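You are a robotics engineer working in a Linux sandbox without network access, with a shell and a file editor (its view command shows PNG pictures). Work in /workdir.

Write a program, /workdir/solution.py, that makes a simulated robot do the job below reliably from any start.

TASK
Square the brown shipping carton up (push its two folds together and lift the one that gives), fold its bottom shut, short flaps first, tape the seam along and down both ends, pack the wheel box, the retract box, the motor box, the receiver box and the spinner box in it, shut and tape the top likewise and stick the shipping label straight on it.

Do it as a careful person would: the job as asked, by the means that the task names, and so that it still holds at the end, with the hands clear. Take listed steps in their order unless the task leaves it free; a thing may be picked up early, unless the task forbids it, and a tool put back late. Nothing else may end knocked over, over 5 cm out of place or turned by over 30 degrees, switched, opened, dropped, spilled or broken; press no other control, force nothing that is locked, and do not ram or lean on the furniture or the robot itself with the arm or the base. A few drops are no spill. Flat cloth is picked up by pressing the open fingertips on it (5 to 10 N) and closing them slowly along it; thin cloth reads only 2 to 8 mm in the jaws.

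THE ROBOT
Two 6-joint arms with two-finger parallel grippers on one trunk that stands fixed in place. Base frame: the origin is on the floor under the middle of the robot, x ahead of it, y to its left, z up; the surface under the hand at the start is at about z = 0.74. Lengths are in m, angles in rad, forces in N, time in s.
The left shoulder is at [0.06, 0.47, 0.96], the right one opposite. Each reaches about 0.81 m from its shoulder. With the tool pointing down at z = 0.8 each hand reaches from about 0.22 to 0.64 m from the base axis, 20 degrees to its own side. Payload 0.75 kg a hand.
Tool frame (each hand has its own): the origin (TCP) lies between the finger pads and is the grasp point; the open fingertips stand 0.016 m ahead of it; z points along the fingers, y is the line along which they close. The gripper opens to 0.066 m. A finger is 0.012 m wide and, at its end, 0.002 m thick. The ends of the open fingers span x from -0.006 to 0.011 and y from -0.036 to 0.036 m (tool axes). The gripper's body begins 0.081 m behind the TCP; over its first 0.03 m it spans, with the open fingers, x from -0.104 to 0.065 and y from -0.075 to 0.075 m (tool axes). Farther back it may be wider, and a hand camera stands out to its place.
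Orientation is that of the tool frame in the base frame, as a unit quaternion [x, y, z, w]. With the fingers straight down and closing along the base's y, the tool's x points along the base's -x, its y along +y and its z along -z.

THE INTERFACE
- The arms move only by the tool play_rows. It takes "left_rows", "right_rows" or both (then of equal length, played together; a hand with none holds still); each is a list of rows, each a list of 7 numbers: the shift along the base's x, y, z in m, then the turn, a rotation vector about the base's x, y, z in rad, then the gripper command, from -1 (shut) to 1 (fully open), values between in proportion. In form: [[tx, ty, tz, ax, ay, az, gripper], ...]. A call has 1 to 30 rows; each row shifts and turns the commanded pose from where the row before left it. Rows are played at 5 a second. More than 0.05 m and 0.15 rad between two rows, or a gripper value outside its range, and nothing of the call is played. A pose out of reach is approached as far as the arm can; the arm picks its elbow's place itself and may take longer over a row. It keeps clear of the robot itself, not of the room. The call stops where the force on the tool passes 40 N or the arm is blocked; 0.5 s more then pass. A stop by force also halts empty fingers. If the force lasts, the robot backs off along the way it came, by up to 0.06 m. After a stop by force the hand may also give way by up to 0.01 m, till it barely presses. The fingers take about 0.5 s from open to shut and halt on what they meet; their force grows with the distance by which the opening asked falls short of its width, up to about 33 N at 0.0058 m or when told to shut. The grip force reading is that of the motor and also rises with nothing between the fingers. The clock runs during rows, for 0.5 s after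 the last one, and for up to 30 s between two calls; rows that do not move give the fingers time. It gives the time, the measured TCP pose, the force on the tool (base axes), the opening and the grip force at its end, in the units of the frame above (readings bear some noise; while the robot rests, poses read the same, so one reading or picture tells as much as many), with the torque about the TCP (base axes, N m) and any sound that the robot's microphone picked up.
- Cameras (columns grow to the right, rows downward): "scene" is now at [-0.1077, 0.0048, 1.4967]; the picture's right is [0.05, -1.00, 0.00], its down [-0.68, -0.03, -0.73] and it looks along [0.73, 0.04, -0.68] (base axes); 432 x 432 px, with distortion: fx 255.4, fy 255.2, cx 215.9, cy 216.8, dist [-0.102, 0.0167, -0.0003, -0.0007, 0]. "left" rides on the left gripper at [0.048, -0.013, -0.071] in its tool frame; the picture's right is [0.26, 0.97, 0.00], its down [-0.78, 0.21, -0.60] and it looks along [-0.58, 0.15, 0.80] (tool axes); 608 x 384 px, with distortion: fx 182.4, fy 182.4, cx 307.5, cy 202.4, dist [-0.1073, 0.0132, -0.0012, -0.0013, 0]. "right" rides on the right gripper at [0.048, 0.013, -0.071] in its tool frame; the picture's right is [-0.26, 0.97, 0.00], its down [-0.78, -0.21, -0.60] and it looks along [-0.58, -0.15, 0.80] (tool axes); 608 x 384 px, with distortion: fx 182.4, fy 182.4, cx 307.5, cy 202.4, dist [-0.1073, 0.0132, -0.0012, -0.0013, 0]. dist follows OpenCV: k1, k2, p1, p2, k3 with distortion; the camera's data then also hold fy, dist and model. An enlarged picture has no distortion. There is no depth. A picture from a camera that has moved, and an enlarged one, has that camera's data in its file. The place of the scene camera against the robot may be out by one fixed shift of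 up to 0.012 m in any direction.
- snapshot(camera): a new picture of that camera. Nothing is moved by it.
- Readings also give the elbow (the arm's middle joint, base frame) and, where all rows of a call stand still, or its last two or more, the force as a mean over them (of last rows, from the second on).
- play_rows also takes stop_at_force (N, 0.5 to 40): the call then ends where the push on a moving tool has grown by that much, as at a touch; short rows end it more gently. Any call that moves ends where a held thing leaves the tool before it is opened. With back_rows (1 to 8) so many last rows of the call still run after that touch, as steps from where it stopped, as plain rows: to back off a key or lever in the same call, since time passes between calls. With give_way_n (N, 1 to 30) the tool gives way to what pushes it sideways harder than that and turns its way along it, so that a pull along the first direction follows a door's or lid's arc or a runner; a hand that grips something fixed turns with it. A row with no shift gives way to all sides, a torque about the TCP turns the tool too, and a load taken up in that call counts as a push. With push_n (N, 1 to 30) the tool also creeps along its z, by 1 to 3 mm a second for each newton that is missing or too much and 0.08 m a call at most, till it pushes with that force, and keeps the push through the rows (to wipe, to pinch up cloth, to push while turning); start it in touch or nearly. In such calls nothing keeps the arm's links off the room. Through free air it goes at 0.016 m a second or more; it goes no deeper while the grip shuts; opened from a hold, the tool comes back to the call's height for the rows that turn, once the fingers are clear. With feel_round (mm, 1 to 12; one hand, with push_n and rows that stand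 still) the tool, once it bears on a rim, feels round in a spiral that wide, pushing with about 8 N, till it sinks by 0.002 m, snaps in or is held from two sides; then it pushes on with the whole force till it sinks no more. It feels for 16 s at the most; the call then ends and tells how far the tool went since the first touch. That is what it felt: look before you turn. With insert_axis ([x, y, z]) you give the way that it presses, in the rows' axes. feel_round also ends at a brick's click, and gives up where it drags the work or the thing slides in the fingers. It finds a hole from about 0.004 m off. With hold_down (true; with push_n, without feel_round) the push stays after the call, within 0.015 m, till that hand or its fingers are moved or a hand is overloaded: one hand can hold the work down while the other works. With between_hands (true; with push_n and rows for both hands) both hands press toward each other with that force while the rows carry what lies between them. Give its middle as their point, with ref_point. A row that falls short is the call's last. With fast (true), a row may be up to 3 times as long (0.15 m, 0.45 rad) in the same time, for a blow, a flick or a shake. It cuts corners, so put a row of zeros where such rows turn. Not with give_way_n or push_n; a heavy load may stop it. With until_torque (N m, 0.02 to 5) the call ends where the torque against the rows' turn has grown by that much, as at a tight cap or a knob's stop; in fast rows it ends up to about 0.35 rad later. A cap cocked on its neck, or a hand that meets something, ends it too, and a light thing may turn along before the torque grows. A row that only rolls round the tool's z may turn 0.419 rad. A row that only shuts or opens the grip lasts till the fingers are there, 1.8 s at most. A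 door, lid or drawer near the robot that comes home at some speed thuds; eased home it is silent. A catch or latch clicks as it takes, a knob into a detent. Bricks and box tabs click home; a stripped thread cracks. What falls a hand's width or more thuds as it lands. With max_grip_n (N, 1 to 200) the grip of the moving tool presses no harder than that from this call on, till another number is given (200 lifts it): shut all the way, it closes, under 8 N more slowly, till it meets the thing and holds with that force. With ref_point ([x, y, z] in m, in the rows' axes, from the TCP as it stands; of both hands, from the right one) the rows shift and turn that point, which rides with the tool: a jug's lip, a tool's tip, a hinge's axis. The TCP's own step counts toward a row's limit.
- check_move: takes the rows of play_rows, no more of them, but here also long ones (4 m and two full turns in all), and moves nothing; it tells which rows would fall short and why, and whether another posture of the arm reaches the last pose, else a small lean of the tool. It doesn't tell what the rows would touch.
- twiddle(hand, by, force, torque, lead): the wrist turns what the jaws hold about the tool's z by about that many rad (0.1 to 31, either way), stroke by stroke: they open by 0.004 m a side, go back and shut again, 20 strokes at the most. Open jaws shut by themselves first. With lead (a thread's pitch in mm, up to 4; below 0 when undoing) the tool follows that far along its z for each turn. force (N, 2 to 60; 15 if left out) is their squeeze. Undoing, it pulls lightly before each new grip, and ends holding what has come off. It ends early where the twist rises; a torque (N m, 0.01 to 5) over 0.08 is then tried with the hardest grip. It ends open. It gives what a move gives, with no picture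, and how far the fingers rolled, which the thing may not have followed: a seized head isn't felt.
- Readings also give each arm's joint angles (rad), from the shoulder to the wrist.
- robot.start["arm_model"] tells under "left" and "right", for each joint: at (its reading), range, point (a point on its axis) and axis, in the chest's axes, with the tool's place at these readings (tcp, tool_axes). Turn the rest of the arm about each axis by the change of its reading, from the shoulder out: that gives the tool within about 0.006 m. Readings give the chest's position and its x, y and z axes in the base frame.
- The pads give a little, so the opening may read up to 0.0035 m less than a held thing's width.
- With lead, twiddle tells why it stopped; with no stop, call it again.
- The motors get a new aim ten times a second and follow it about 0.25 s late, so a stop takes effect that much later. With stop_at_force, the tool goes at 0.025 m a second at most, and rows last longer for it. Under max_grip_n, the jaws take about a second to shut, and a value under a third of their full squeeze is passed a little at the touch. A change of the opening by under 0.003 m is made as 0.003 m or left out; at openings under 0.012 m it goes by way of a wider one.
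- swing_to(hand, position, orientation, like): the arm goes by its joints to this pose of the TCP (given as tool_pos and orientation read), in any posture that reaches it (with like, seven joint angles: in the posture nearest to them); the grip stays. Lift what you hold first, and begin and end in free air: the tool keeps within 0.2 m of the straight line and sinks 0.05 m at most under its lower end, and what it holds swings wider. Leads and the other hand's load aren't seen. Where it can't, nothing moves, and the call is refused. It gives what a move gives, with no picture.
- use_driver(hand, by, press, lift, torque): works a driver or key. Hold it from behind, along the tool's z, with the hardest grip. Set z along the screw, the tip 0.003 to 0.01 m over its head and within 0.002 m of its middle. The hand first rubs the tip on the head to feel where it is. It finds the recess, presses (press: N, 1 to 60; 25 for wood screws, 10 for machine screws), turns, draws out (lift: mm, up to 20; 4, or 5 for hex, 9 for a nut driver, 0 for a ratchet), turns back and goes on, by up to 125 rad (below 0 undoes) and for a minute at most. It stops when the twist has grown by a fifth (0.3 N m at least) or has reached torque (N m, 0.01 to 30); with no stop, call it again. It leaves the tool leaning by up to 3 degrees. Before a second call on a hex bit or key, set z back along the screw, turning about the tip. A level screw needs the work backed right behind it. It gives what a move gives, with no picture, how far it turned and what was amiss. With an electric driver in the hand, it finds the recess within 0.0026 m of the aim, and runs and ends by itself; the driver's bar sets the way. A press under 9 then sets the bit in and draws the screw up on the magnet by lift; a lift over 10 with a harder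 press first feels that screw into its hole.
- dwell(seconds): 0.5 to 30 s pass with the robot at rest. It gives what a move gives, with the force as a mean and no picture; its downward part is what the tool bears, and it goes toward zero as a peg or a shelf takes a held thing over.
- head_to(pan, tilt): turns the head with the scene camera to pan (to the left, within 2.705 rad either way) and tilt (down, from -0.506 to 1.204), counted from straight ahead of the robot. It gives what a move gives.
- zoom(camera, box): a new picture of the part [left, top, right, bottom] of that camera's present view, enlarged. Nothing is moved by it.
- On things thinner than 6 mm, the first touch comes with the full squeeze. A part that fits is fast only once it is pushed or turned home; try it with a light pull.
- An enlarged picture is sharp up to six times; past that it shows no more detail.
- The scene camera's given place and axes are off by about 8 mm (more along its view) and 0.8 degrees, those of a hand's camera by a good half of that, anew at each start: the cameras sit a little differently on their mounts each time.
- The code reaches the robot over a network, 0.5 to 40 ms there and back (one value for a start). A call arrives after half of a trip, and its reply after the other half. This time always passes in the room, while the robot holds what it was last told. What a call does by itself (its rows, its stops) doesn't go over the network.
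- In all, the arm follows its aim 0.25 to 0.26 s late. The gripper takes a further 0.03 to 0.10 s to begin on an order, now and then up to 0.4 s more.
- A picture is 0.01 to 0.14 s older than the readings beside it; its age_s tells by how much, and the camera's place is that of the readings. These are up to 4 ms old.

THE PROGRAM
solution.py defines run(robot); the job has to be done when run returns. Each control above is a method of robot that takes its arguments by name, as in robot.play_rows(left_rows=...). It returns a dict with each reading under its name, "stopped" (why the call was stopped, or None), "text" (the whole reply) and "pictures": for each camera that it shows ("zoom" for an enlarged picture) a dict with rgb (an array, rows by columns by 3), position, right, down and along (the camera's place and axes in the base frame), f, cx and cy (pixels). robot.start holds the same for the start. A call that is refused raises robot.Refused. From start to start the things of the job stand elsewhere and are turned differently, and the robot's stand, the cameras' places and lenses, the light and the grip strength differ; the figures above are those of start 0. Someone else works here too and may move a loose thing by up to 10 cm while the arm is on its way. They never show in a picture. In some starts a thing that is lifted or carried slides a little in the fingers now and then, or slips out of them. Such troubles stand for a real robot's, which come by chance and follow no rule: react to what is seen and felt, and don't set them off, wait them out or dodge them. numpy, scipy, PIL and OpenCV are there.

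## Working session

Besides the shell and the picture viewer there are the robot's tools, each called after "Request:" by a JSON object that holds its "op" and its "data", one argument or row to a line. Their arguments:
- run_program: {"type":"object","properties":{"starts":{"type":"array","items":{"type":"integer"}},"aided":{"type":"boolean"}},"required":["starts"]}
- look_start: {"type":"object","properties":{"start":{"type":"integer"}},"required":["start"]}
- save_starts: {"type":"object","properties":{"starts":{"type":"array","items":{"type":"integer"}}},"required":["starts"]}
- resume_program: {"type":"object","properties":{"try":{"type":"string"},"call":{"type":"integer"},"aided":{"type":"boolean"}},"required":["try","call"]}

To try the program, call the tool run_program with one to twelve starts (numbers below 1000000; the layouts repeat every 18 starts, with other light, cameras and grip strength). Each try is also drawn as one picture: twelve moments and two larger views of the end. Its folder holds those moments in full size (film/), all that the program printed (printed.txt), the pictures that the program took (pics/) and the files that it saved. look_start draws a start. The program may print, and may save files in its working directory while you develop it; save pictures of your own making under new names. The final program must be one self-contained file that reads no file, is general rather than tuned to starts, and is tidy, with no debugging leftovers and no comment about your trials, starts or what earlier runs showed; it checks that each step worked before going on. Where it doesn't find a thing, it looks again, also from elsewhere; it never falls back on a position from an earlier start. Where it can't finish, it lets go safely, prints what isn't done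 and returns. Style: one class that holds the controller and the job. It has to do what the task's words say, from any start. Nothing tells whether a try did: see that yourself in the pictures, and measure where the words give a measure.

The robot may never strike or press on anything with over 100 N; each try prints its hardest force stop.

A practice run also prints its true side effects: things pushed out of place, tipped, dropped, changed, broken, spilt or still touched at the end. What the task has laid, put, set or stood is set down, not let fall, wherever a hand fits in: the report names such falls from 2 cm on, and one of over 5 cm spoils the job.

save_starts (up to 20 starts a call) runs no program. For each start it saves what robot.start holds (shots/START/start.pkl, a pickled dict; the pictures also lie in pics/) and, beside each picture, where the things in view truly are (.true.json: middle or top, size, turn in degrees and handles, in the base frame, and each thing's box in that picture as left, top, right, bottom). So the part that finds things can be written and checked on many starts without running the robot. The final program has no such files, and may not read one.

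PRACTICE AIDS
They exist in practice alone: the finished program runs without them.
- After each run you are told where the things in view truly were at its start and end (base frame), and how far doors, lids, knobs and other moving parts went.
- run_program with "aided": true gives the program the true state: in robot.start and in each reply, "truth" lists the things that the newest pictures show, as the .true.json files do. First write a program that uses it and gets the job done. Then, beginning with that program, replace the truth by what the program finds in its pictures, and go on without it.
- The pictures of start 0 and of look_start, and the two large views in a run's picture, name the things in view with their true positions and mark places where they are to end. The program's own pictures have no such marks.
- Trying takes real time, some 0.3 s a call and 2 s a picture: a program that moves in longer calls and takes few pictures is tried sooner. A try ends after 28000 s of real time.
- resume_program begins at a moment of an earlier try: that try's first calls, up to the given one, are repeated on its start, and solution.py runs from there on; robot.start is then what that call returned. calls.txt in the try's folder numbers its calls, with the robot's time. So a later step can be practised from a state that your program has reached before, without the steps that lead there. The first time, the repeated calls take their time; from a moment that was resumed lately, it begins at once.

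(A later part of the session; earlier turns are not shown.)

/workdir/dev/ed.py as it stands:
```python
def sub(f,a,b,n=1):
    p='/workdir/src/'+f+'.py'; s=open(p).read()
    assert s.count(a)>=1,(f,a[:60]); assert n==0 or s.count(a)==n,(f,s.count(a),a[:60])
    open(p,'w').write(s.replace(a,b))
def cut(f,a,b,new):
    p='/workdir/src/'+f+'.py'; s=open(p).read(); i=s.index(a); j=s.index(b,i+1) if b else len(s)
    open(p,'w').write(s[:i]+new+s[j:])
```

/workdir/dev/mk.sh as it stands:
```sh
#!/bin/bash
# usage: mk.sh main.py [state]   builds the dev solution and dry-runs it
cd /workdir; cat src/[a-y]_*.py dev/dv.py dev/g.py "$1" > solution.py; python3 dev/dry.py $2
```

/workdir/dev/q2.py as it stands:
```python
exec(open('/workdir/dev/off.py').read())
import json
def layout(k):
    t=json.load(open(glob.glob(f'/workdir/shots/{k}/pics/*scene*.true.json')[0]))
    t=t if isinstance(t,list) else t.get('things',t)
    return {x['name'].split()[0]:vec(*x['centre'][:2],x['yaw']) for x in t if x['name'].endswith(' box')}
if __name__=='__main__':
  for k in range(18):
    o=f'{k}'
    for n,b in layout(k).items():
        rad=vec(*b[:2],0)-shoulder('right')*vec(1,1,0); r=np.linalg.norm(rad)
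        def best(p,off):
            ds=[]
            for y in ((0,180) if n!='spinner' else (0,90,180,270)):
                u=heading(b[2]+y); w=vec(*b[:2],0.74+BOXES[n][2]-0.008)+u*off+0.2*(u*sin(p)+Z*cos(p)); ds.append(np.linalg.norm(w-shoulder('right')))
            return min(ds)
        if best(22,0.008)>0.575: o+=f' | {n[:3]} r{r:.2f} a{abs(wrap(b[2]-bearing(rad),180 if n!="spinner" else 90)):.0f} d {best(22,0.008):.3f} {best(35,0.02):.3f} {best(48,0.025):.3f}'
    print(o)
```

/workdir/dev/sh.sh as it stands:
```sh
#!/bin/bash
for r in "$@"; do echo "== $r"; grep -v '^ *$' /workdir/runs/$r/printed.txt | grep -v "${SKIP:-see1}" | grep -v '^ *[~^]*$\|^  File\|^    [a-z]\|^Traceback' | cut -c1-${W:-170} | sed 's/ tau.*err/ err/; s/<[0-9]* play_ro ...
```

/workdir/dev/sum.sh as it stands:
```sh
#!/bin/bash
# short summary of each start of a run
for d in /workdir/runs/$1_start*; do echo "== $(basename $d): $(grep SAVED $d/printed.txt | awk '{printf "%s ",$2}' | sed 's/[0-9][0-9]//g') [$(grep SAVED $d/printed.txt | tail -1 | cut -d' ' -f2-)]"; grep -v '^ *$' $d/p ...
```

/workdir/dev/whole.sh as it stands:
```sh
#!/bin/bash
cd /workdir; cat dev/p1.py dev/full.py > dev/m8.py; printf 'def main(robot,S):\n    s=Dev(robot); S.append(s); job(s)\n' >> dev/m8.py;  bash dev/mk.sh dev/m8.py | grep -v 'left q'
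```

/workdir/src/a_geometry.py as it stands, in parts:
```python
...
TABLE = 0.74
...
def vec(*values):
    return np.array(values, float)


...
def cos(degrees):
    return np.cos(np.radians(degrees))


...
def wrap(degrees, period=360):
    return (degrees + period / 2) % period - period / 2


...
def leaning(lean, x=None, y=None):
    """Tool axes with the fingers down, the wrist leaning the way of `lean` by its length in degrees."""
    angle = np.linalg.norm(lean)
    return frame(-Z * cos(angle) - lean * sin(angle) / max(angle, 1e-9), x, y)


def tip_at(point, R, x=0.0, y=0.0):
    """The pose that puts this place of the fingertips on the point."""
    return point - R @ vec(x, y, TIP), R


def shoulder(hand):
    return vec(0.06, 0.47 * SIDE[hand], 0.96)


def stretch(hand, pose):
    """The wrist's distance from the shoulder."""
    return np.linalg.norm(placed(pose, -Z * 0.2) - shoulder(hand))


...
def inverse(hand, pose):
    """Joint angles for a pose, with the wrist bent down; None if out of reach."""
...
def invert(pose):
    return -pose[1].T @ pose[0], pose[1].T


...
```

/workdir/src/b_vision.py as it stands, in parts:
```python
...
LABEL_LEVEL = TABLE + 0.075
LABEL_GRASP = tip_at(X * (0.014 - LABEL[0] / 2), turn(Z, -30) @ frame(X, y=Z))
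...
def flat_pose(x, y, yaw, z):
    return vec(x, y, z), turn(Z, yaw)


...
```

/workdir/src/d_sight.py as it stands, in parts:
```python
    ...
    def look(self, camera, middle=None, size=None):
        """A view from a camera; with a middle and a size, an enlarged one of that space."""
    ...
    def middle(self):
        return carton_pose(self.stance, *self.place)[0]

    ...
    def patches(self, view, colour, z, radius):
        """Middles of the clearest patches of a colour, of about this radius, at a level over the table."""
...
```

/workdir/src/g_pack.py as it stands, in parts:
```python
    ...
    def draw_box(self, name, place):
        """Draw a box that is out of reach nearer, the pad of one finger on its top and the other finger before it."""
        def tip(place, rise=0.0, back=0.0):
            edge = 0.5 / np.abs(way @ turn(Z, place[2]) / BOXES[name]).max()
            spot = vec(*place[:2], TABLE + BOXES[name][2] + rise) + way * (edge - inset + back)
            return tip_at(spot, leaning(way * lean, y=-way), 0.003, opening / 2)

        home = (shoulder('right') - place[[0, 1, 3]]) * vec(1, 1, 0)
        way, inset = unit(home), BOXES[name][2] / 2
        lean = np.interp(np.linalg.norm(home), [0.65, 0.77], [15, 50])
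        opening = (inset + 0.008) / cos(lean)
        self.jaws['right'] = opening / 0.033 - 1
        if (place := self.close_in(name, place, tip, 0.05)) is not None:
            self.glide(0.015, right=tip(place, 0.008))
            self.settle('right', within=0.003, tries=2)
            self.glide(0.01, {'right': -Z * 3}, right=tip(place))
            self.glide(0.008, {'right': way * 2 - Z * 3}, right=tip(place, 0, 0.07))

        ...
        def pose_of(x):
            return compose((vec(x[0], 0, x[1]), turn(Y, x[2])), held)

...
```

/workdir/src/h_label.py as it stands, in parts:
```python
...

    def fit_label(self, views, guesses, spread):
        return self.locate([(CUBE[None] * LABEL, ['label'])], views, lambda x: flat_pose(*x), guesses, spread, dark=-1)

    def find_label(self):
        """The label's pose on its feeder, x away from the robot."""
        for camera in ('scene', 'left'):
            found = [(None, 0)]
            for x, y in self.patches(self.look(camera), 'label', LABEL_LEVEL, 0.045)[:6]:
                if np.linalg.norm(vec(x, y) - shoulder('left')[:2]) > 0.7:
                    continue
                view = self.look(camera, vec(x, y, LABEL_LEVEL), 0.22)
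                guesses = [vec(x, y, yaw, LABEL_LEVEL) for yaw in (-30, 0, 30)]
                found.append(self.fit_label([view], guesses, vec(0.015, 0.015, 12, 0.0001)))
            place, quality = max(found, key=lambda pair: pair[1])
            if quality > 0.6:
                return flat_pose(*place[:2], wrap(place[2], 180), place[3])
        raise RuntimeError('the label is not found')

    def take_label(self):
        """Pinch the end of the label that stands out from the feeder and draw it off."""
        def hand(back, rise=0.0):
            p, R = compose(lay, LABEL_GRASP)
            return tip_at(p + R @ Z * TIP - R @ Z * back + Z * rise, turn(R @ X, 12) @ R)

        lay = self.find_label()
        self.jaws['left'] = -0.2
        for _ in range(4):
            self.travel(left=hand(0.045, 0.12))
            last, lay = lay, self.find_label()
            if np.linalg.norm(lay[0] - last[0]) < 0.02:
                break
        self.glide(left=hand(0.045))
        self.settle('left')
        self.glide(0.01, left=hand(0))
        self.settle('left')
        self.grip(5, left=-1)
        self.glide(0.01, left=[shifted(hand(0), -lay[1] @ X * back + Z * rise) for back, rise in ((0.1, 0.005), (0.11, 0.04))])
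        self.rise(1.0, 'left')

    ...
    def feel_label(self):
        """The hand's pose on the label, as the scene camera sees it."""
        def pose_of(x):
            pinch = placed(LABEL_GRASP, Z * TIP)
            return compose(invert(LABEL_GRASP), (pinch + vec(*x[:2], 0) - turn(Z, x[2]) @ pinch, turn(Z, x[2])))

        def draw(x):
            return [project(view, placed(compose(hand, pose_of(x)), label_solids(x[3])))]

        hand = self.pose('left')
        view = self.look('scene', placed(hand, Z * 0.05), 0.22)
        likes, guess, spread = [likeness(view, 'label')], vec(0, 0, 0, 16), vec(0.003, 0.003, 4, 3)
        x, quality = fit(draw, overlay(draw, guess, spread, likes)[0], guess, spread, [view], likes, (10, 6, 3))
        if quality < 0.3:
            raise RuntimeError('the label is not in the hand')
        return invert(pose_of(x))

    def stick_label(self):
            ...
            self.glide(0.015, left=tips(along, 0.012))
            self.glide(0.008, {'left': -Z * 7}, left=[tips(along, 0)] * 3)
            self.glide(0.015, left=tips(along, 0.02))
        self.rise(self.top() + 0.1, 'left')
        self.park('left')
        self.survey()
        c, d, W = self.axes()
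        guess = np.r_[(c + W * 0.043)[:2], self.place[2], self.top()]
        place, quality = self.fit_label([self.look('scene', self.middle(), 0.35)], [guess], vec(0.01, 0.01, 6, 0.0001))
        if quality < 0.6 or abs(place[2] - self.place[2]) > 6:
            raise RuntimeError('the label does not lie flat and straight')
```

```bash
cd /workdir; python3 - <<'E'
exec(open('dev/ed.py').read())
sub('g_pack',"right=tip(place, 0, 0.07))","right=tip(place, 0, 0.045))")
E
bash dev/mk.sh dev/n7.py
```

```text
DRY 37 right q [0.55 1.17 0.82 0.01 0.28 1.55] [0.55 1.2  0.82 0.01 0.28 1.55]
DRY 46 right q [0.55 1.17 0.82 0.01 0.28 1.55] [0.55 1.2  0.82 0.01 0.28 1.55]
DRY 55 right q [0.55 1.17 0.82 0.01 0.28 1.55] [0.55 1.2  0.82 0.01 0.28 1.55]
dry ok 69
```

```bash
cd /workdir; cat > /tmp/t.py <<'E'
exec(open('src/a_geometry.py').read())
for r in (0.70,0.72,0.74,0.76,0.78,0.80):
    o=[]
    for lean in range(15,71,5):
        way=-X; inset=0.012; opening=(inset+0.008)/cos(lean)
        spot=vec(0.06+r,-0.47,TABLE+0.024)+way*(0.025-inset)
        P=tip_at(spot,leaning(way*lean,y=-way),0.003,opening/2); q=inverse('right',P)
        o.append(f'{lean}:'+('-' if q is None else f'{stretch("right",P):.3f}/{q[1]:.2f}/{q[4]:.2f}'))
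    print(r,' '.join(o))
E
python3 /tmp/t.py
```

```text
Traceback (most recent call last):
  File "/tmp/t.py", line 8, in <module>
    o.append(f'{lean}:'+('-' if q is None else f'{stretch("right",P):.3f}/{q[1]:.2f}/{q[4]:.2f}'))
                                                  ~~~~~~~^^^^^^^^^^^
  File "<string>", line 90, in stretch
NameError: name 'placed' is not defined
```

```bash
cd /workdir; sed -i "1a exec(open('src/b_vision.py').read())" /tmp/t.py; python3 /tmp/t.py
```

```text
0.7 15:- 20:- 25:0.586/1.13/0.87 30:0.569/1.05/0.67 35:0.554/1.01/0.49 40:0.540/0.98/0.32 45:0.527/0.97/0.16 50:0.516/0.96/0.01 55:- 60:- 65:- 70:-
0.72 15:- 20:- 25:- 30:0.589/1.17/0.78 35:0.574/1.10/0.58 40:0.560/1.05/0.41 45:0.547/1.03/0.24 50:0.536/1.02/0.08 55:- 60:- 65:- 70:-
0.74 15:- 20:- 25:- 30:- 35:- 40:0.579/1.15/0.51 45:0.567/1.11/0.33 50:0.556/1.09/0.16 55:0.547/1.09/0.01 60:- 65:- 70:-
0.76 15:- 20:- 25:- 30:- 35:- 40:- 45:- 50:0.576/1.18/0.26 55:0.567/1.17/0.09 60:- 65:- 70:-
0.78 15:- 20:- 25:- 30:- 35:- 40:- 45:- 50:- 55:- 60:- 65:- 70:-
0.8 15:- 20:- 25:- 30:- 35:- 40:- 45:- 50:- 55:- 60:- 65:- 70:-
```

```bash
cd /workdir; python3 - <<'E'
exec(open('dev/ed.py').read())
sub('g_pack',"leaning(way * lean, y=-way), 0.003, opening / 2)","leaning(way * (lean - 150 * back), y=-way), 0.003, opening / 2)")
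sub('g_pack',"[0.65, 0.77], [15, 50])","[0.65, 0.775], [17, 54])")
E
bash dev/mk.sh dev/n7.py
```

```text
dry ok 69
```

Request:
{"op": "run_program", "data": {
  "starts": [47],
  "aided": true
}}

```text
start 47: the program ran to its end; ended at 109 s after 111 calls; force stops 0; side effects: none; picture: runs/093_start47/film.png
truly, at the start (base frame, m): wheel box middle [0.591, -0.394, 0.755], turned -79.0 degrees; brown shipping carton inside top [0.339, 0.076, 0.828], turned -71.0 degrees; retract box middle [0.521, -0.284, 0.756], turned 130.0 degrees; motor box middle [0.343, -0.268, 0.76], turned -19.0 degrees; receiver box middle [0.699, -0.137, 0.752], turned -152.0 degrees; spinner box middle [0.681, -0.251, 0.761], turned 161.0 degrees; shipping label middle [0.564, 0.481, 0.815], turned -92.0 degrees; brown shipping carton left wall middle [0.369, 0.124, 0.749], turned to 2.0 degrees (shut 90.0, open 0.0); brown shipping carton left bottom flap middle [0.285, 0.094, 0.749], turned to 0.0 degrees (shut 90.0, open 0.0); brown shipping carton front bottom flap middle [0.293, 0.06, 0.742], turned to 0.0 degrees (shut 90.0, open 0.0); brown shipping carton left top flap middle [0.454, 0.154, 0.749], turned to 0.0 degrees (shut 90.0, open 0.0); brown shipping carton front top flap middle [0.47, 0.122, 0.742], turned to 0.0 degrees (shut 90.0, open 0.0); brown shipping carton back wall middle [0.438, -0.069, 0.752], turned to 178.0 degrees (shut 90.0, open 0.0); brown shipping carton back bottom flap middle [0.349, -0.101, 0.752], turned to 0.0 degrees (shut 90.0, open 0.0); brown shipping carton back top flap middle [0.526, -0.038, 0.752], turned to 0.0 degrees (shut 90.0, open 0.0); brown shipping carton right wall middle [0.449, -0.103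, 0.745], turned to 2.0 degrees (shut 90.0, open 0.0)
truly, at the end (base frame, m): brown shipping carton middle [0.381, 0.091, 0.742], turned -71.0 degrees; wheel box middle [0.591, -0.394, 0.755], turned -79.0 degrees; brown shipping carton inside top [0.339, 0.076, 0.828], turned -71.0 degrees; retract box middle [0.521, -0.284, 0.756], turned 130.0 degrees; motor box middle [0.343, -0.268, 0.76], turned -19.0 degrees; receiver box middle [0.569, -0.205, 0.752], turned -152.0 degrees; spinner box middle [0.633, -0.266, 0.761], turned 161.0 degrees; shipping label middle [0.564, 0.481, 0.815], turned -92.0 degrees; red tape gun middle [0.521, 0.314, 0.769], turned 4.0 degrees; brown shipping carton left wall middle [0.369, 0.124, 0.749], turned to 2.0 degrees (shut 90.0, open 0.0); label feeder middle [0.59, 0.48, 0.777], turned -92.0 degrees; brown shipping carton left top flap middle [0.454, 0.154, 0.749], turned to 0.0 degrees (shut 90.0, open 0.0); brown shipping carton back bottom flap middle [0.349, -0.101, 0.752], turned to 0.0 degrees (shut 90.0, open 0.0); brown shipping carton left bottom flap middle [0.285, 0.094, 0.749], turned to 0.0 degrees (shut 90.0, open 0.0); brown shipping carton front top flap middle [0.47, 0.122, 0.742], turned to 0.0 degrees (shut 90.0, open 0.0)
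truly, parts that move: brown shipping carton left wall turns from 90 (shut) to 0 (open) degrees: 2 at the start, 2 to 2 on the way, 2 at the end; brown shipping carton left bottom flap turns from 90 (shut) to 0 (open) degrees: 0 at the start, 0 to 0 on the way, 0 at the end; brown shipping carton front bottom flap turns from 90 (shut) to 0 (open) degrees: 0 at the start, 0 to 0 on the way, 0 at the end; brown shipping carton left top flap turns from 90 (shut) to 0 (open) degrees: 0 at the start, 0 to 0 on the way, 0 at the end; brown shipping carton front top flap turns from 90 (shut) to 0 (open) degrees: 0 at the start, 0 to 0 on the way, 0 at the end; brown shipping carton back wall turns from 90 (shut) to 0 (open) degrees: 178 at the start, 178 to 178 on the way, 178 at the end; brown shipping carton back bottom flap turns from 90 (shut) to 0 (open) degrees: 0 at the start, 0 to 0 on the way, 0 at the end; brown shipping carton back top flap turns from 90 (shut) to 0 (open) degrees: 0 at the start, 0 to 0 on the way, 0 at the end
```

```bash
cd /workdir; bash dev/sh.sh $(ls runs | tail -1)
```

```text
== 093_start47
calib 0.95 415,12,109,2 | 3,8,-17,-19,0,19 | -16,-2,-3,38,-4,-41 | -5,2,16,-1,-4,-14 in 339,76,828 yaw 109
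 f6 receiver scene q1.00 err 4,-0 -1 z 0
 f7 receiver right q0.76 err 7,-1 -2 z -2
[46] | r p 631,-179,772 e -0,1,1 r -0,0,0 T -5,-15,5,33,-32,-33 g 27
receiver moved -44,-24,0 0 -152.0
 f8 receiver scene q1.00 err 3,-0 -1 z -0
 f9 receiver right q0.81 err 7,-2 -2 z -2
[61] | r p 593,-201,777 e 1,2,1 r 0,0,-0 T -7,-13,4,20,-34,-22 g 22
receiver moved -43,-23,0 0 -152.0
 f10 receiver scene q1.00 err 4,-0 -1 z -1
 f11 receiver right q0.85 err 7,-2 -2 z -3
[77] | r p 549,-226,779 e -1,-1,1 r -0,0,0 T -8,-15,11,17,-32,-22 g 21
receiver moved -43,-21,0 0 -152.0
 f12 spinner scene q1.00 err 3,-0 -1 z 0
 f13 spinner right q1.00 err 5,-0 -1 z -2
[93] | r p 610,-280,795 e -3,-0,1 r -0,0,0 T -6,-17,24,15,-41,-16 g 31
spinner moved -48,-15,0 0 161.0
 f14 wheel scene q1.00 err 2,1 -0 z -0
 f15 retract scene q0.98 err 3,0 -0 z 0
 f16 motor scene q1.00 err 4,2 -0 z -1
 f17 receiver scene q1.00 err 3,0 -1 z -0
 f18 spinner scene q1.00 err 3,-1 -0 z -0
[0.574 0.48 0.814] [0.677 0.275 0.769]
```

```bash
cd /workdir; python3 - <<'E'
exec(open('dev/ed.py').read())
cut('h_label',"    def find_label(self):","    def take_label(self):",'''    def label_on_feeder(self, camera):
        """The label's pose on its feeder, x away from the robot; None if it is not seen there."""
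        for x, y in self.patches(self.look(camera), 'label', LABEL_LEVEL, 0.045)[:6]:
            if np.linalg.norm(vec(x, y) - shoulder('left')[:2]) < 0.7:
                guesses = [vec(x, y, yaw, LABEL_LEVEL) for yaw in (-30, 0, 30)]
                view = self.look(camera, vec(x, y, LABEL_LEVEL), 0.22)
                place, quality = self.fit_label(view, guesses, vec(0.015, 0.015, 12, 0.0001))
                if quality > 0.65:
                    return flat_pose(*place[:2], wrap(place[2], 180), place[3])
        return None

    def find_label(self):
        if lay := self.label_on_feeder('scene') or self.label_on_feeder('left'):
            return lay
        raise RuntimeError('the label is not found')

''')
sub('h_label',"def fit_label(self, views, guesses, spread):","def fit_label(self, view, guesses, spread):")
sub('h_label',"['label'])], views, lambda","['label'])], [view], lambda")
sub('h_label',"self.fit_label([self.look('scene', self.middle(), 0.35)], [guess]","self.fit_label(self.look('scene', self.middle(), 0.35), [guess]")
sub('h_label',"""        if quality < 0.3:
            raise RuntimeError('the label is not in the hand')
        return invert(pose_of(x))""","""        if quality < 0.3 and self.label_on_feeder('scene'):
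            raise RuntimeError('the label has stayed on its feeder')
        return invert(pose_of(x)) if quality > 0.3 else LABEL_GRASP""")
E
cat dev/p1.py | head -30; bash dev/whole.sh
```

```text
def boxline(s,name,tag='',snap=True):
    if snap: s.look('scene')
    t=s.T.get(name+' box')
    if not t: return
    c,d,W=s.axes(); p=vec(*t['centre'])
    print(f"[{s.n}] {tag} {name} {I(p,1e3)} yaw {t['yaw']} tilt {t['tilt']} | s,w {I([(p-c)@d,(p-c)@W],1e3)} age {s.n-t['n']} g {s.gap('right')*1e3:.0f} hand {I(s.pose('right')[0],1e3)} e {I(s.miss('right')[:3],1e3)} T {I(s.trim['right'],1e3)}")
_fb=Dev.fit_box
def fb(s,name,view,g,sp):
    x,q=_fb(s,name,view,g,sp); t=s.T.get(name+' box')
    if t: print(f"   f{_K[0]} {name} {view['camera']} q{q:.2f} err {I(x[:2]-t['centre'][:2],1e3)} {wrap(x[2]-t['yaw'],90):.0f} z {(x[3]-t['centre'][2])*1e3:.0f}")
    return x,q
Dev.fit_box=fb
if DRY:
    exec(open('/workdir/dev/q2.py').read().split('\n',1)[1].split("if __name")[0].replace('import json','import json,glob')); L=layout(5); L['receiver'][0]=0.5
    Dev.find_box=lambda s,n:np.r_[L[n],TABLE+BOXES[n][2]/2]; Dev.gap=lambda s,h:(0.05 if h=="right" else 0.022) if s.jaws[h]<0 else 0.066; BOXES={k:np.r_[v[0],0.05,v[2]] for k,v in BOXES.items()}
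if DRY: Dev.find_label=lambda s:flat_pose(0.52,0.465,0,0.815)
def labline(s,tag=''):
    s.look('scene'); t=s.T.get('shipping label'); c,d,W=s.axes()
    if t: p=vec(*t['centre'])-c; print(f"[{s.n}] {tag} label s,w,z {I([p@d,p@W,p[2]-s.top()],1e3)} yaw {wrap(t['yaw']+90-s.place[2],180):.0f} tilt {t['tilt']} ft {t.get('foot_top_z')} age {s.n-t['n']} e {I(s.miss('left')[:3],1e3)} F {I(s.now['left_contact_force'])}")
dry ok 523
```

Request:
{"op": "run_program", "data": {
  "starts": [37,38,40,42,45,46],
  "aided": true
}}

```text
start 37: the program ran to its end; ended at 581 s after 491 calls; force stops 0; side effects: spare retract box is still touched; picture: runs/094_start37/film.png
truly, at the start (base frame, m): wheel box middle [0.37, -0.4, 0.755], turned -113.0 degrees; brown shipping carton inside top [0.287, 0.048, 0.828], turned -81.0 degrees; retract box middle [0.528, -0.247, 0.756], turned 24.0 degrees; motor box middle [0.321, -0.295, 0.76], turned 160.0 degrees; receiver box middle [0.419, -0.266, 0.752], turned 126.0 degrees; spinner box middle [0.481, -0.39, 0.761], turned -28.0 degrees; shipping label middle [0.458, 0.476, 0.815], turned -93.0 degrees; brown shipping carton left wall middle [0.326, 0.09, 0.749], turned to 2.0 degrees (shut 90.0, open 0.0); brown shipping carton left top flap middle [0.414, 0.103, 0.749], turned to 0.0 degrees (shut 90.0, open 0.0); brown shipping carton left bottom flap middle [0.237, 0.076, 0.749], turned to 0.0 degrees (shut 90.0, open 0.0); brown shipping carton front top flap middle [0.424, 0.069, 0.742], turned to 0.0 degrees (shut 90.0, open 0.0); brown shipping carton front bottom flap middle [0.238, 0.041, 0.742], turned to 0.0 degrees (shut 90.0, open 0.0); brown shipping carton back wall middle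 [0.356, -0.113, 0.752], turned to 178.0 degrees (shut 90.0, open 0.0); brown shipping carton back bottom flap middle [0.264, -0.127, 0.752], turned to 0.0 degrees (shut 90.0, open 0.0); brown shipping carton back top flap middle [0.449, -0.099, 0.752], turned to 0.0 degrees (shut 90.0, open 0.0); red tape gun middle [0.467, 0.309, 0.769], turned 3.0 degrees
truly, at the end (base frame, m): brown shipping carton middle [0.393, 0.127, 0.792], turned -133.0 degrees; wheel box middle [0.378, 0.24, 0.762], turned -133.0 degrees; brown shipping carton inside top [0.33, 0.186, 0.748], turned -133.0 degrees; retract box middle [0.444, -0.278, 0.981], turned 21.0 degrees; motor box middle [0.305, -0.301, 0.76], turned 157.0 degrees; receiver box middle [0.373, -0.288, 0.752], turned 110.0 degrees; spinner box middle [0.481, -0.39, 0.761], turned -28.0 degrees; shipping label middle [0.458, 0.476, 0.815], turned -93.0 degrees; brown shipping carton back top flap middle [0.263, 0.259, 0.885], turned to -15.8 degrees (shut 90.0, open 0.0); brown shipping carton left top flap middle [0.416, 0.278, 0.882], turned to -1.0 degrees (shut 90.0, open 0.0); brown shipping carton left wall middle [0.416, 0.277, 0.792], turned to 92.1 degrees (shut 90.0, open 0.0); brown shipping carton back wall middle [0.271, 0.251, 0.792], turned to 87.9 degrees (shut 90.0, open 0.0); brown shipping carton front top flap middle [0.392, 0.128, 0.886], turned to 2.0 degrees (shut 90.0, open 0.0); label feeder middle [0.484, 0.475, 0.777], turned -93.0 degrees; red tape gun middle [0.466, 0.339, 0.769], turned -16.0 degrees; brown shipping carton right top flap middle [0.249, 0.1, 0.882], turned to 0.5 degrees (shut 90.0, open 0.0)
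truly, parts that move: brown shipping carton left wall turns from 90 (shut) to 0 (open) degrees: 2 at the start, 2 to 107.7 on the way, 92.1 at the end; brown shipping carton left top flap turns from 90 (shut) to 0 (open) degrees: 0 at the start, -1.3 to 0 on the way, -1 at the end; brown shipping carton left bottom flap turns from 90 (shut) to 0 (open) degrees: 0 at the start, 0 to 170.7 on the way, 89.8 at the end; brown shipping carton front top flap turns from 90 (shut) to 0 (open) degrees: 0 at the start, -43.5 to 18.6 on the way, 2 at the end; brown shipping carton front bottom flap turns from 90 (shut) to 0 (open) degrees: 0 at the start, -3.4 to 90.3 on the way, 90 at the end; brown shipping carton back wall turns from 90 (shut) to 0 (open) degrees: 178 at the start, 72.3 to 178 on the way, 87.9 at the end; brown shipping carton back bottom flap turns from 90 (shut) to 0 (open) degrees: 0 at the start, -18.6 to 90.3 on the way, 90 at the end; brown shipping carton back top flap turns from 90 (shut) to 0 (open) degrees: 0 at the start, -39.3 to 3.9 on the way, -15.8 at the end

start 38: the program ran to its end; ended at 1071 s after 951 calls; force stops 4, the hardest at 40 N; side effects: tape gun is still touched; picture: runs/094_start38/film.png
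truly, at the start (base frame, m): wheel box middle [0.671, -0.089, 0.755], turned -4.0 degrees; brown shipping carton inside top [0.445, 0.059, 0.828], turned -97.0 degrees; retract box middle [0.334, -0.293, 0.756], turned 108.0 degrees; motor box middle [0.41, -0.411, 0.76], turned -150.0 degrees; receiver box middle [0.575, -0.354, 0.752], turned -37.0 degrees; spinner box middle [0.447, -0.291, 0.761], turned -167.0 degrees; shipping label middle [0.592, 0.473, 0.815], turned -93.0 degrees; brown shipping carton left bottom flap middle [0.404, 0.099, 0.749], turned to 0.0 degrees (shut 90.0, open 0.0); brown shipping carton front bottom flap middle [0.396, 0.065, 0.742], turned to 0.0 degrees (shut 90.0, open 0.0); brown shipping carton back bottom flap middle [0.376, -0.104, 0.752], turned to 0.0 degrees (shut 90.0, open 0.0); brown shipping carton back wall middle [0.469, -0.115, 0.752], turned to 178.0 degrees (shut 90.0, open 0.0); brown shipping carton left wall middle [0.493, 0.089, 0.749], turned to 2.0 degrees (shut 90.0, open 0.0); brown shipping carton back top flap middle [0.563, -0.125, 0.752], turned to 0.0 degrees (shut 90.0, open 0.0); brown shipping carton left top flap middle [0.582, 0.079, 0.749], turned to 0.0 degrees (shut 90.0, open 0.0); brown shipping carton front top flap middle [0.582, 0.043, 0.742], turned to 0.0 degrees (shut 90.0, open 0.0); red tape gun middle [0.482, 0.319, 0.769], turned 2.0 degrees
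truly, at the end (base frame, m): brown shipping carton middle [0.418, -0.142, 0.792], turned -153.0 degrees; wheel box middle [0.444, -0.028, 0.762], turned 29.0 degrees; shipping label middle [0.592, 0.473, 0.815], turned -93.0 degrees; red tape gun middle [0.461, 0.027, 1.001], turned -166.0 degrees; brown shipping carton left top flap middle [0.45, -0.026, 0.839], turned to 89.9 degrees (shut 90.0, open 0.0); brown shipping carton left wall middle [0.489, -0.008, 0.792], turned to 91.7 degrees (shut 90.0, open 0.0); brown shipping carton back top flap middle [0.363, -0.023, 0.843], turned to 90.0 degrees (shut 90.0, open 0.0); brown shipping carton front top flap middle [0.398, -0.103, 0.843], turned to 90.1 degrees (shut 90.0, open 0.0); brown shipping carton back wall middle [0.344, 0.015, 0.792], turned to 88.3 degrees (shut 90.0, open 0.0); brown shipping carton left bottom flap middle [0.45, -0.026, 0.745], turned to 89.7 degrees (shut 90.0, open 0.0); brown shipping carton right top flap middle [0.311, -0.1, 0.838], turned to 90.9 degrees (shut 90.0, open 0.0); brown shipping carton front bottom flap middle [0.398, -0.103, 0.742], turned to 90.0 degrees (shut 90.0, open 0.0); brown shipping carton right wall middle [0.272, -0.119, 0.792], turned to 91.7 degrees (shut 90.0, open 0.0); carton leaflet middle [0.868, -0.074, 0.873], turned -87.0 degrees
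truly, parts that move: brown shipping carton left bottom flap turns from 90 (shut) to 0 (open) degrees: 0 at the start, -0.1 to 171.6 on the way, 89.7 at the end; brown shipping carton front bottom flap turns from 90 (shut) to 0 (open) degrees: 0 at the start, -3.3 to 90.3 on the way, 90 at the end; brown shipping carton back bottom flap turns from 90 (shut) to 0 (open) degrees: 0 at the start, -15.4 to 90.3 on the way, 90 at the end; brown shipping carton back wall turns from 90 (shut) to 0 (open) degrees: 178 at the start, 71.7 to 178 on the way, 88.3 at the end; brown shipping carton left wall turns from 90 (shut) to 0 (open) degrees: 2 at the start, 2 to 108.3 on the way, 91.7 at the end; brown shipping carton back top flap turns from 90 (shut) to 0 (open) degrees: 0 at the start, -35.7 to 90.3 on the way, 90 at the end; brown shipping carton left top flap turns from 90 (shut) to 0 (open) degrees: 0 at the start, -1.5 to 93.4 on the way, 89.9 at the end; brown shipping carton front top flap turns from 90 (shut) to 0 (open) degrees: 0 at the start, -38.9 to 90.3 on the way, 90.1 at the end

start 40: the program ran to its end; ended at 545 s after 446 calls; force stops 1, the hardest at 40 N; side effects: none; picture: runs/094_start40/film.png
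truly, at the start (base frame, m): wheel box middle [0.366, -0.387, 0.755], turned -169.0 degrees; brown shipping carton inside top [0.422, 0.08, 0.828], turned -91.0 degrees; retract box middle [0.563, -0.346, 0.756], turned 84.0 degrees; motor box middle [0.365, -0.271, 0.76], turned -16.0 degrees; receiver box middle [0.669, -0.248, 0.752], turned 104.0 degrees; spinner box middle [0.658, -0.131, 0.761], turned -149.0 degrees; shipping label middle [0.48, 0.471, 0.815], turned -86.0 degrees; brown shipping carton left bottom flap middle [0.378, 0.116, 0.749], turned to 0.0 degrees (shut 90.0, open 0.0); brown shipping carton front bottom flap middle [0.373, 0.081, 0.742], turned to 0.0 degrees (shut 90.0, open 0.0); brown shipping carton left wall middle [0.468, 0.114, 0.749], turned to 2.0 degrees (shut 90.0, open 0.0); brown shipping carton back bottom flap middle [0.369, -0.088, 0.752], turned to 0.0 degrees (shut 90.0, open 0.0); red tape gun middle [0.446, 0.317, 0.769], turned 5.0 degrees; brown shipping carton left top flap middle [0.558, 0.112, 0.749], turned to 0.0 degrees (shut 90.0, open 0.0); brown shipping carton back wall middle [0.462, -0.091, 0.752], turned to 178.0 degrees (shut 90.0, open 0.0); brown shipping carton right wall middle [0.461, -0.126, 0.745], turned to 2.0 degrees (shut 90.0, open 0.0); brown shipping carton back top flap middle [0.556, -0.093, 0.752], turned to 0.0 degrees (shut 90.0, open 0.0)
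truly, at the end (base frame, m): brown shipping carton middle [0.39, 0.07, 0.792], turned -138.0 degrees; wheel box middle [0.35, -0.383, 0.755], turned -179.0 degrees; brown shipping carton inside top [0.332, 0.135, 0.748], turned -138.0 degrees; retract box middle [0.563, -0.346, 0.756], turned 84.0 degrees; motor box middle [0.365, -0.271, 0.76], turned -16.0 degrees; receiver box middle [0.669, -0.248, 0.752], turned 104.0 degrees; spinner box middle [0.658, -0.131, 0.761], turned -149.0 degrees; shipping label middle [0.48, 0.471, 0.815], turned -86.0 degrees; brown shipping carton back top flap middle [0.271, 0.212, 0.885], turned to -15.7 degrees (shut 90.0, open 0.0); brown shipping carton left top flap middle [0.426, 0.219, 0.882], turned to -1.1 degrees (shut 90.0, open 0.0); brown shipping carton back wall middle [0.279, 0.204, 0.792], turned to 87.9 degrees (shut 90.0, open 0.0); brown shipping carton left wall middle [0.425, 0.218, 0.792], turned to 92.1 degrees (shut 90.0, open 0.0); red tape gun middle [0.448, 0.318, 0.769], turned 3.0 degrees; label feeder middle [0.506, 0.473, 0.777], turned -86.0 degrees; brown shipping carton front top flap middle [0.396, 0.064, 0.885], turned to -11.5 degrees (shut 90.0, open 0.0); brown shipping carton left bottom flap middle [0.392, 0.191, 0.745], turned to 89.8 degrees (shut 90.0, open 0.0)
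truly, parts that move: brown shipping carton left bottom flap turns from 90 (shut) to 0 (open) degrees: 0 at the start, -0.1 to 172 on the way, 89.8 at the end; brown shipping carton front bottom flap turns from 90 (shut) to 0 (open) degrees: 0 at the start, -3.4 to 90.3 on the way, 90 at the end; brown shipping carton left wall turns from 90 (shut) to 0 (open) degrees: 2 at the start, 2 to 102.3 on the way, 92.1 at the end; brown shipping carton back bottom flap turns from 90 (shut) to 0 (open) degrees: 0 at the start, -14 to 90.3 on the way, 90 at the end; brown shipping carton left top flap turns from 90 (shut) to 0 (open) degrees: 0 at the start, -1.4 to 0 on the way, -1.1 at the end; brown shipping carton back wall turns from 90 (shut) to 0 (open) degrees: 178 at the start, 77.7 to 178 on the way, 87.9 at the end; brown shipping carton right wall turns from 90 (shut) to 0 (open) degrees: 2 at the start, 2 to 102.3 on the way, 92.1 at the end; brown shipping carton back top flap turns from 90 (shut) to 0 (open) degrees: 0 at the start, -37.8 to 2.9 on the way, -15.7 at the end

start 42: the program ran to its end; ended at 126 s after 124 calls; force stops 3, the hardest at 55 N; side effects: none; picture: runs/094_start42/film.png
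truly, at the start (base frame, m): wheel box middle [0.589, -0.242, 0.755], turned -129.0 degrees; brown shipping carton inside top [0.369, 0.106, 0.828], turned -84.0 degrees; retract box middle [0.623, -0.387, 0.756], turned 65.0 degrees; motor box middle [0.46, -0.237, 0.76], turned -91.0 degrees; receiver box middle [0.512, -0.357, 0.752], turned 18.0 degrees; spinner box middle [0.34, -0.327, 0.761], turned 68.0 degrees; shipping label middle [0.43, 0.477, 0.815], turned -94.0 degrees; brown shipping carton left bottom flap middle [0.32, 0.137, 0.749], turned to 0.0 degrees (shut 90.0, open 0.0); brown shipping carton front bottom flap middle [0.32, 0.101, 0.742], turned to 0.0 degrees (shut 90.0, open 0.0); brown shipping carton left wall middle [0.41, 0.146, 0.749], turned to 2.0 degrees (shut 90.0, open 0.0); brown shipping carton back bottom flap middle [0.338, -0.068, 0.752], turned to 0.0 degrees (shut 90.0, open 0.0); brown shipping carton back wall middle [0.431, -0.058, 0.752], turned to 178.0 degrees (shut 90.0, open 0.0); brown shipping carton left top flap middle [0.499, 0.155, 0.749], turned to 0.0 degrees (shut 90.0, open 0.0); brown shipping carton back top flap middle [0.524, -0.048, 0.752], turned to 0.0 degrees (shut 90.0, open 0.0); brown shipping carton front top flap middle [0.507, 0.121, 0.742], turned to 0.0 degrees (shut 90.0, open 0.0); red tape gun middle [0.433, 0.332, 0.769], turned 0.0 degrees
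truly, at the end (base frame, m): brown shipping carton middle [0.464, -0.016, 0.755], turned -87.0 degrees; wheel box middle [0.599, -0.252, 0.755], turned -128.0 degrees; brown shipping carton inside top [0.419, -0.009, 0.842], turned -87.0 degrees; retract box middle [0.623, -0.387, 0.756], turned 65.0 degrees; motor box middle [0.481, -0.261, 0.76], turned -75.0 degrees; receiver box middle [0.512, -0.357, 0.752], turned 18.0 degrees; spinner box middle [0.34, -0.331, 0.761], turned 69.0 degrees; shipping label middle [0.43, 0.477, 0.815], turned -94.0 degrees; red tape gun middle [0.433, 0.332, 0.769], turned 0.0 degrees; label feeder middle [0.456, 0.475, 0.777], turned -94.0 degrees; brown shipping carton right bottom flap middle [0.384, -0.224, 0.782], turned to 0.6 degrees (shut 90.0, open 0.0); brown shipping carton back bottom flap middle [0.378, -0.188, 0.785], turned to -0.5 degrees (shut 90.0, open 0.0); brown shipping carton right wall middle [0.474, -0.22, 0.782], turned to 2.0 degrees (shut 90.0, open 0.0); brown shipping carton back wall middle [0.472, -0.184, 0.785], turned to 178.0 degrees (shut 90.0, open 0.0); brown shipping carton back top flap middle [0.566, -0.179, 0.785], turned to -0.4 degrees (shut 90.0, open 0.0)
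truly, parts that move: brown shipping carton left bottom flap turns from 90 (shut) to 0 (open) degrees: 0 at the start, -1.2 to 0 on the way, -1.2 at the end; brown shipping carton front bottom flap turns from 90 (shut) to 0 (open) degrees: 0 at the start, 0 to 1.5 on the way, 1.3 at the end; brown shipping carton left wall turns from 90 (shut) to 0 (open) degrees: 2 at the start, 2 to 5 on the way, 2 at the end; brown shipping carton back bottom flap turns from 90 (shut) to 0 (open) degrees: 0 at the start, -0.5 to 0 on the way, -0.5 at the end; brown shipping carton back wall turns from 90 (shut) to 0 (open) degrees: 178 at the start, 175 to 178 on the way, 178 at the end; brown shipping carton left top flap turns from 90 (shut) to 0 (open) degrees: 0 at the start, -0.5 to 0 on the way, -0.5 at the end; brown shipping carton back top flap turns from 90 (shut) to 0 (open) degrees: 0 at the start, -0.4 to 0 on the way, -0.4 at the end; brown shipping carton front top flap turns from 90 (shut) to 0 (open) degrees: 0 at the start, 0 to 0.6 on the way, 0.6 at the end

start 45: the program ran to its end; ended at 637 s after 527 calls; force stops 0; side effects: spares carton back is still touched; spare receiver box is still touched; picture: runs/094_start45/film.png
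truly, at the start (base frame, m): wheel box middle [0.627, -0.282, 0.755], turned -55.0 degrees; brown shipping carton inside top [0.411, 0.108, 0.828], turned -86.0 degrees; retract box middle [0.666, -0.116, 0.756], turned -48.0 degrees; motor box middle [0.301, -0.37, 0.76], turned -104.0 degrees; receiver box middle [0.489, -0.289, 0.752], turned 13.0 degrees; spinner box middle [0.393, -0.283, 0.761], turned -124.0 degrees; shipping label middle [0.439, 0.478, 0.815], turned -97.0 degrees; brown shipping carton left bottom flap middle [0.363, 0.14, 0.749], turned to 0.0 degrees (shut 90.0, open 0.0); brown shipping carton front bottom flap middle [0.362, 0.105, 0.742], turned to 0.0 degrees (shut 90.0, open 0.0); brown shipping carton left wall middle [0.453, 0.147, 0.749], turned to 2.0 degrees (shut 90.0, open 0.0); brown shipping carton back bottom flap middle [0.374, -0.065, 0.752], turned to 0.0 degrees (shut 90.0, open 0.0); brown shipping carton left top flap middle [0.543, 0.153, 0.749], turned to 0.0 degrees (shut 90.0, open 0.0); brown shipping carton front top flap middle [0.549, 0.119, 0.742], turned to 0.0 degrees (shut 90.0, open 0.0); red tape gun middle [0.478, 0.315, 0.769], turned 0.0 degrees; brown shipping carton back wall middle [0.468, -0.058, 0.752], turned to 178.0 degrees (shut 90.0, open 0.0); brown shipping carton right bottom flap middle [0.381, -0.099, 0.745], turned to -0.0 degrees (shut 90.0, open 0.0)
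truly, at the end (base frame, m): brown shipping carton middle [0.382, 0.037, 0.793], turned -128.0 degrees; wheel box middle [0.361, 0.151, 0.763], turned 52.0 degrees; brown shipping carton inside top [0.314, 0.09, 0.748], turned -128.0 degrees; retract box middle [0.359, 0.151, 0.794], turned 51.0 degrees; motor box middle [0.311, 0.088, 0.766], turned -129.0 degrees; receiver box middle [0.482, -0.286, 0.848], turned 8.0 degrees; spinner box middle [0.393, -0.283, 0.761], turned -124.0 degrees; shipping label middle [0.439, 0.478, 0.815], turned -97.0 degrees; brown shipping carton left top flap middle [0.391, 0.19, 0.883], turned to -1.0 degrees (shut 90.0, open 0.0); brown shipping carton back top flap middle [0.24, 0.156, 0.885], turned to -15.9 degrees (shut 90.0, open 0.0); label feeder middle [0.465, 0.475, 0.777], turned -97.0 degrees; brown shipping carton left wall middle [0.391, 0.189, 0.793], turned to 92.1 degrees (shut 90.0, open 0.0); brown shipping carton front top flap middle [0.389, 0.031, 0.886], turned to -12.6 degrees (shut 90.0, open 0.0); red tape gun middle [0.487, 0.314, 0.769], turned 1.0 degrees; brown shipping carton back wall middle [0.249, 0.149, 0.793], turned to 87.9 degrees (shut 90.0, open 0.0); brown shipping carton right top flap middle [0.241, -0.003, 0.883], turned to 0.5 degrees (shut 90.0, open 0.0)
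truly, parts that move: brown shipping carton left bottom flap turns from 90 (shut) to 0 (open) degrees: 0 at the start, 0 to 169.8 on the way, 89.7 at the end; brown shipping carton front bottom flap turns from 90 (shut) to 0 (open) degrees: 0 at the start, -3.4 to 90.3 on the way, 89.5 at the end; brown shipping carton left wall turns from 90 (shut) to 0 (open) degrees: 2 at the start, 2 to 102.5 on the way, 92.1 at the end; brown shipping carton back bottom flap turns from 90 (shut) to 0 (open) degrees: 0 at the start, -19.4 to 90.3 on the way, 89.6 at the end; brown shipping carton left top flap turns from 90 (shut) to 0 (open) degrees: 0 at the start, -1.4 to 0 on the way, -1 at the end; brown shipping carton front top flap turns from 90 (shut) to 0 (open) degrees: 0 at the start, -41.1 to 2.7 on the way, -12.6 at the end; brown shipping carton back wall turns from 90 (shut) to 0 (open) degrees: 178 at the start, 77.5 to 178 on the way, 87.9 at the end; brown shipping carton right bottom flap turns from 90 (shut) to 0 (open) degrees: -0 at the start, -0.1 to 169.5 on the way, 89.7 at the end

start 46: the program ran to its end; ended at 110 s after 127 calls; force stops 1, the hardest at 48 N; side effects: none; picture: runs/094_start46/film.png
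truly, at the start (base frame, m): wheel box middle [0.459, -0.241, 0.755], turned -152.0 degrees; brown shipping carton inside top [0.345, 0.084, 0.828], turned -70.0 degrees; retract box middle [0.593, -0.281, 0.756], turned 11.0 degrees; motor box middle [0.327, -0.24, 0.76], turned 173.0 degrees; receiver box middle [0.338, -0.396, 0.752], turned -19.0 degrees; spinner box middle [0.662, -0.094, 0.761], turned -34.0 degrees; shipping label middle [0.492, 0.468, 0.815], turned -87.0 degrees; brown shipping carton left wall middle [0.374, 0.133, 0.749], turned to 2.0 degrees (shut 90.0, open 0.0); brown shipping carton left bottom flap middle [0.29, 0.101, 0.749], turned to 0.0 degrees (shut 90.0, open 0.0); brown shipping carton front bottom flap middle [0.299, 0.067, 0.742], turned to 0.0 degrees (shut 90.0, open 0.0); brown shipping carton left top flap middle [0.459, 0.164, 0.749], turned to 0.0 degrees (shut 90.0, open 0.0); brown shipping carton front top flap middle [0.475, 0.132, 0.742], turned to 0.0 degrees (shut 90.0, open 0.0); red tape gun middle [0.43, 0.32, 0.769], turned -1.0 degrees; brown shipping carton back wall middle [0.446, -0.059, 0.752], turned to 178.0 degrees (shut 90.0, open 0.0); brown shipping carton back bottom flap middle [0.358, -0.092, 0.752], turned to 0.0 degrees (shut 90.0, open 0.0); brown shipping carton back top flap middle [0.534, -0.027, 0.752], turned to 0.0 degrees (shut 90.0, open 0.0)
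truly, at the end (base frame, m): brown shipping carton middle [0.344, -0.101, 0.765], turned -68.0 degrees; brown shipping carton inside top [0.304, -0.105, 0.854], turned -68.0 degrees; retract box middle [0.593, -0.28, 0.756], turned 11.0 degrees; receiver box middle [0.338, -0.396, 0.752], turned -19.0 degrees; spinner box middle [0.662, -0.094, 0.761], turned -34.0 degrees; shipping label middle [0.492, 0.468, 0.815], turned -87.0 degrees; brown shipping carton right bottom flap middle [0.338, -0.322, 0.801], turned to -0.0 degrees (shut 90.0, open 0.0); brown shipping carton back bottom flap middle [0.322, -0.29, 0.804], turned to 0.1 degrees (shut 90.0, open 0.0); brown shipping carton back wall middle [0.408, -0.255, 0.798], turned to 177.6 degrees (shut 90.0, open 0.0); red tape gun middle [0.43, 0.32, 0.769], turned -1.0 degrees; label feeder middle [0.518, 0.469, 0.777], turned -87.0 degrees; brown shipping carton back top flap middle [0.495, -0.22, 0.792], turned to -1.1 degrees (shut 90.0, open 0.0); brown shipping carton front bottom flap middle [0.257, -0.136, 0.772], turned to 0.2 degrees (shut 90.0, open 0.0); brown shipping carton left bottom flap middle [0.248, -0.101, 0.775], turned to 0.0 degrees (shut 90.0, open 0.0); brown shipping carton left wall middle [0.331, -0.068, 0.768], turned to 2.4 degrees (shut 90.0, open 0.0); brown shipping carton front top flap middle [0.431, -0.066, 0.759], turned to 0.7 degrees (shut 90.0, open 0.0)
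truly, parts that move: brown shipping carton left wall turns from 90 (shut) to 0 (open) degrees: 2 at the start, 2 to 93.2 on the way, 2.4 at the end; brown shipping carton left bottom flap turns from 90 (shut) to 0 (open) degrees: 0 at the start, 0 to 0.9 on the way, 0 at the end; brown shipping carton front bottom flap turns from 90 (shut) to 0 (open) degrees: 0 at the start, 0 to 0.3 on the way, 0.2 at the end; brown shipping carton left top flap turns from 90 (shut) to 0 (open) degrees: 0 at the start, -0.4 to 0 on the way, -0.4 at the end; brown shipping carton front top flap turns from 90 (shut) to 0 (open) degrees: 0 at the start, 0 to 0.7 on the way, 0.7 at the end; brown shipping carton back wall turns from 90 (shut) to 0 (open) degrees: 178 at the start, 86.8 to 178 on the way, 177.6 at the end; brown shipping carton back bottom flap turns from 90 (shut) to 0 (open) degrees: 0 at the start, 0 to 0.1 on the way, 0.1 at the end; brown shipping carton back top flap turns from 90 (shut) to 0 (open) degrees: 0 at the start, -4.8 to 0.1 on the way, -1.1 at the end
```

```bash
cd /workdir; N=8 bash dev/sum.sh 094; grep -h 'tape far\|tape near' runs/094*/printed.txt
```

```text
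== 094_start37: calibrate slide pop stand twist start fold carry carry crease hold tape roll carry flare stow  [16stow 370 t 451]
Trouble: the right hand cannot reach [0.348 0.148 0.822].
Trouble: the carton is not seen in the shape that it should have.
Trouble: the right hand cannot reach [0.321 0.171 0.981].
Trouble: the right hand cannot reach [ 0.455 -0.277  1.06 ].
GAVE UP
    raise RuntimeError(f'the {hand} hand cannot reach {pose[0].round(3)}')
RuntimeError: the right hand cannot reach [ 0.455 -0.277  1.06 ]
== 094_start38: calibrate slide pop stand twist start fold carry crease hold tape roll carry flare stow stow stow stow stow fold hold tape hold  [23hold 894 t 992]
  <945> stopped in row 1 (left hand): the force on the tool passed its limit at 40 N (the readings are from after the stop)
Trouble: a move was cut short (stopped in row 1 (left hand): the force on the tool passed its limit at 40 N (the readings are from after the stop)).
  <947> heard: snap / stopped in row 1 (left hand): the force on the tool passed its limit at 40 N (the readings are from after the stop)
Trouble: a move was cut short (stopped in row 1 (left hand): the force on the tool passed its limit at 40 N (the readings are from after the stop)).
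GAVE UP
  <951> stopped in row 2 (left hand): the force on the tool passed its limit at 40 N (the readings are from after the stop)
    raise RuntimeError(f'a move was cut short ({reply["stopped"]})')
RuntimeError: a move was cut short (stopped in row 2 (left hand): the force on the tool passed its limit at 40 N (the readings are from after the stop
== 094_start40: calibrate slide pop stand twist start fold carry crease hold tape roll carry flare  [14flare 315 t 402]
Trouble: the right hand cannot reach [0.39  0.135 0.779].
Trouble: the right hand cannot reach [0.377 0.142 0.78 ].
Trouble: the right hand cannot reach [0.357 0.147 0.796].
  <437> stopped in row 3 (right hand): the force on the tool passed its limit at 40 N (the readings are from after the stop)
Trouble: a move was cut short (stopped in row 3 (right hand): the force on the tool passed its limit at 40 N (the readings are from after the stop)).
GAVE UP
== 094_start42: calibrate slide  [02slide 45 t 42]
  <67> heard: thud, thud
  <82> stopped in row 7 (right hand): the force on the tool passed its limit at 55 N (the readings are from after the stop)
Trouble: a move was cut short (stopped in row 7 (right hand): the force on the tool passed its limit at 55 N (the readings are from after the stop)).
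  <100> stopped in row 7 (right hand): the force on the tool passed its limit at 46 N (the readings are from after the stop)
Trouble: a move was cut short (stopped in row 7 (right hand): the force on the tool passed its limit at 46 N (the readings are from after the stop)).
  <118> stopped in row 7 (right hand): the force on the tool passed its limit at 43 N (the readings are from after the stop)
Trouble: a move was cut short (stopped in row 7 (right hand): the force on the tool passed its limit at 43 N (the readings are from after the stop)).
GAVE UP
== 094_start45: calibrate slide pop stand twist start fold carry crease hold tape roll carry flare stow stow stow  [17stow 508 t 618]
Trouble: the right hand cannot reach [ 0.49  -0.289  0.99 ].
Trouble: the right hand cannot reach [ 0.469 -0.297  1.022].
Trouble: the right hand cannot reach [ 0.469 -0.297  1.022].
Trouble: the right hand cannot reach [ 0.469 -0.297  1.022].
GAVE UP
    raise RuntimeError(f'the {hand} hand cannot reach {pose[0].round(3)}')
RuntimeError: the right hand cannot reach [ 0.469 -0.297  1.022]
== 094_start46: calibrate slide  [02slide 47 t 45]
Trouble: the carton is not seen in the shape that it should have.
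Trouble: the carton is not seen in the shape that it should have.
Trouble: the carton is not seen in the shape that it should have.
  <121> stopped in row 10 (right hand): the force on the tool passed its limit at 48 N (the readings are from after the stop)
Trouble: a move was cut short (stopped in row 10 (right hand): the force on the tool passed its limit at 48 N (the readings are from after the stop)).
GAVE UP
   tape far ############..... ok [True]
   tape near #############.... ok [True]
   tape far ###########..##.. ok [True]
   tape near ############..... ok [True]
   tape far ############..... ok [True]
   tape near #########........ ok [True]
   tape far ############...## ok [True]
   tape near #############.... ok [True]
```

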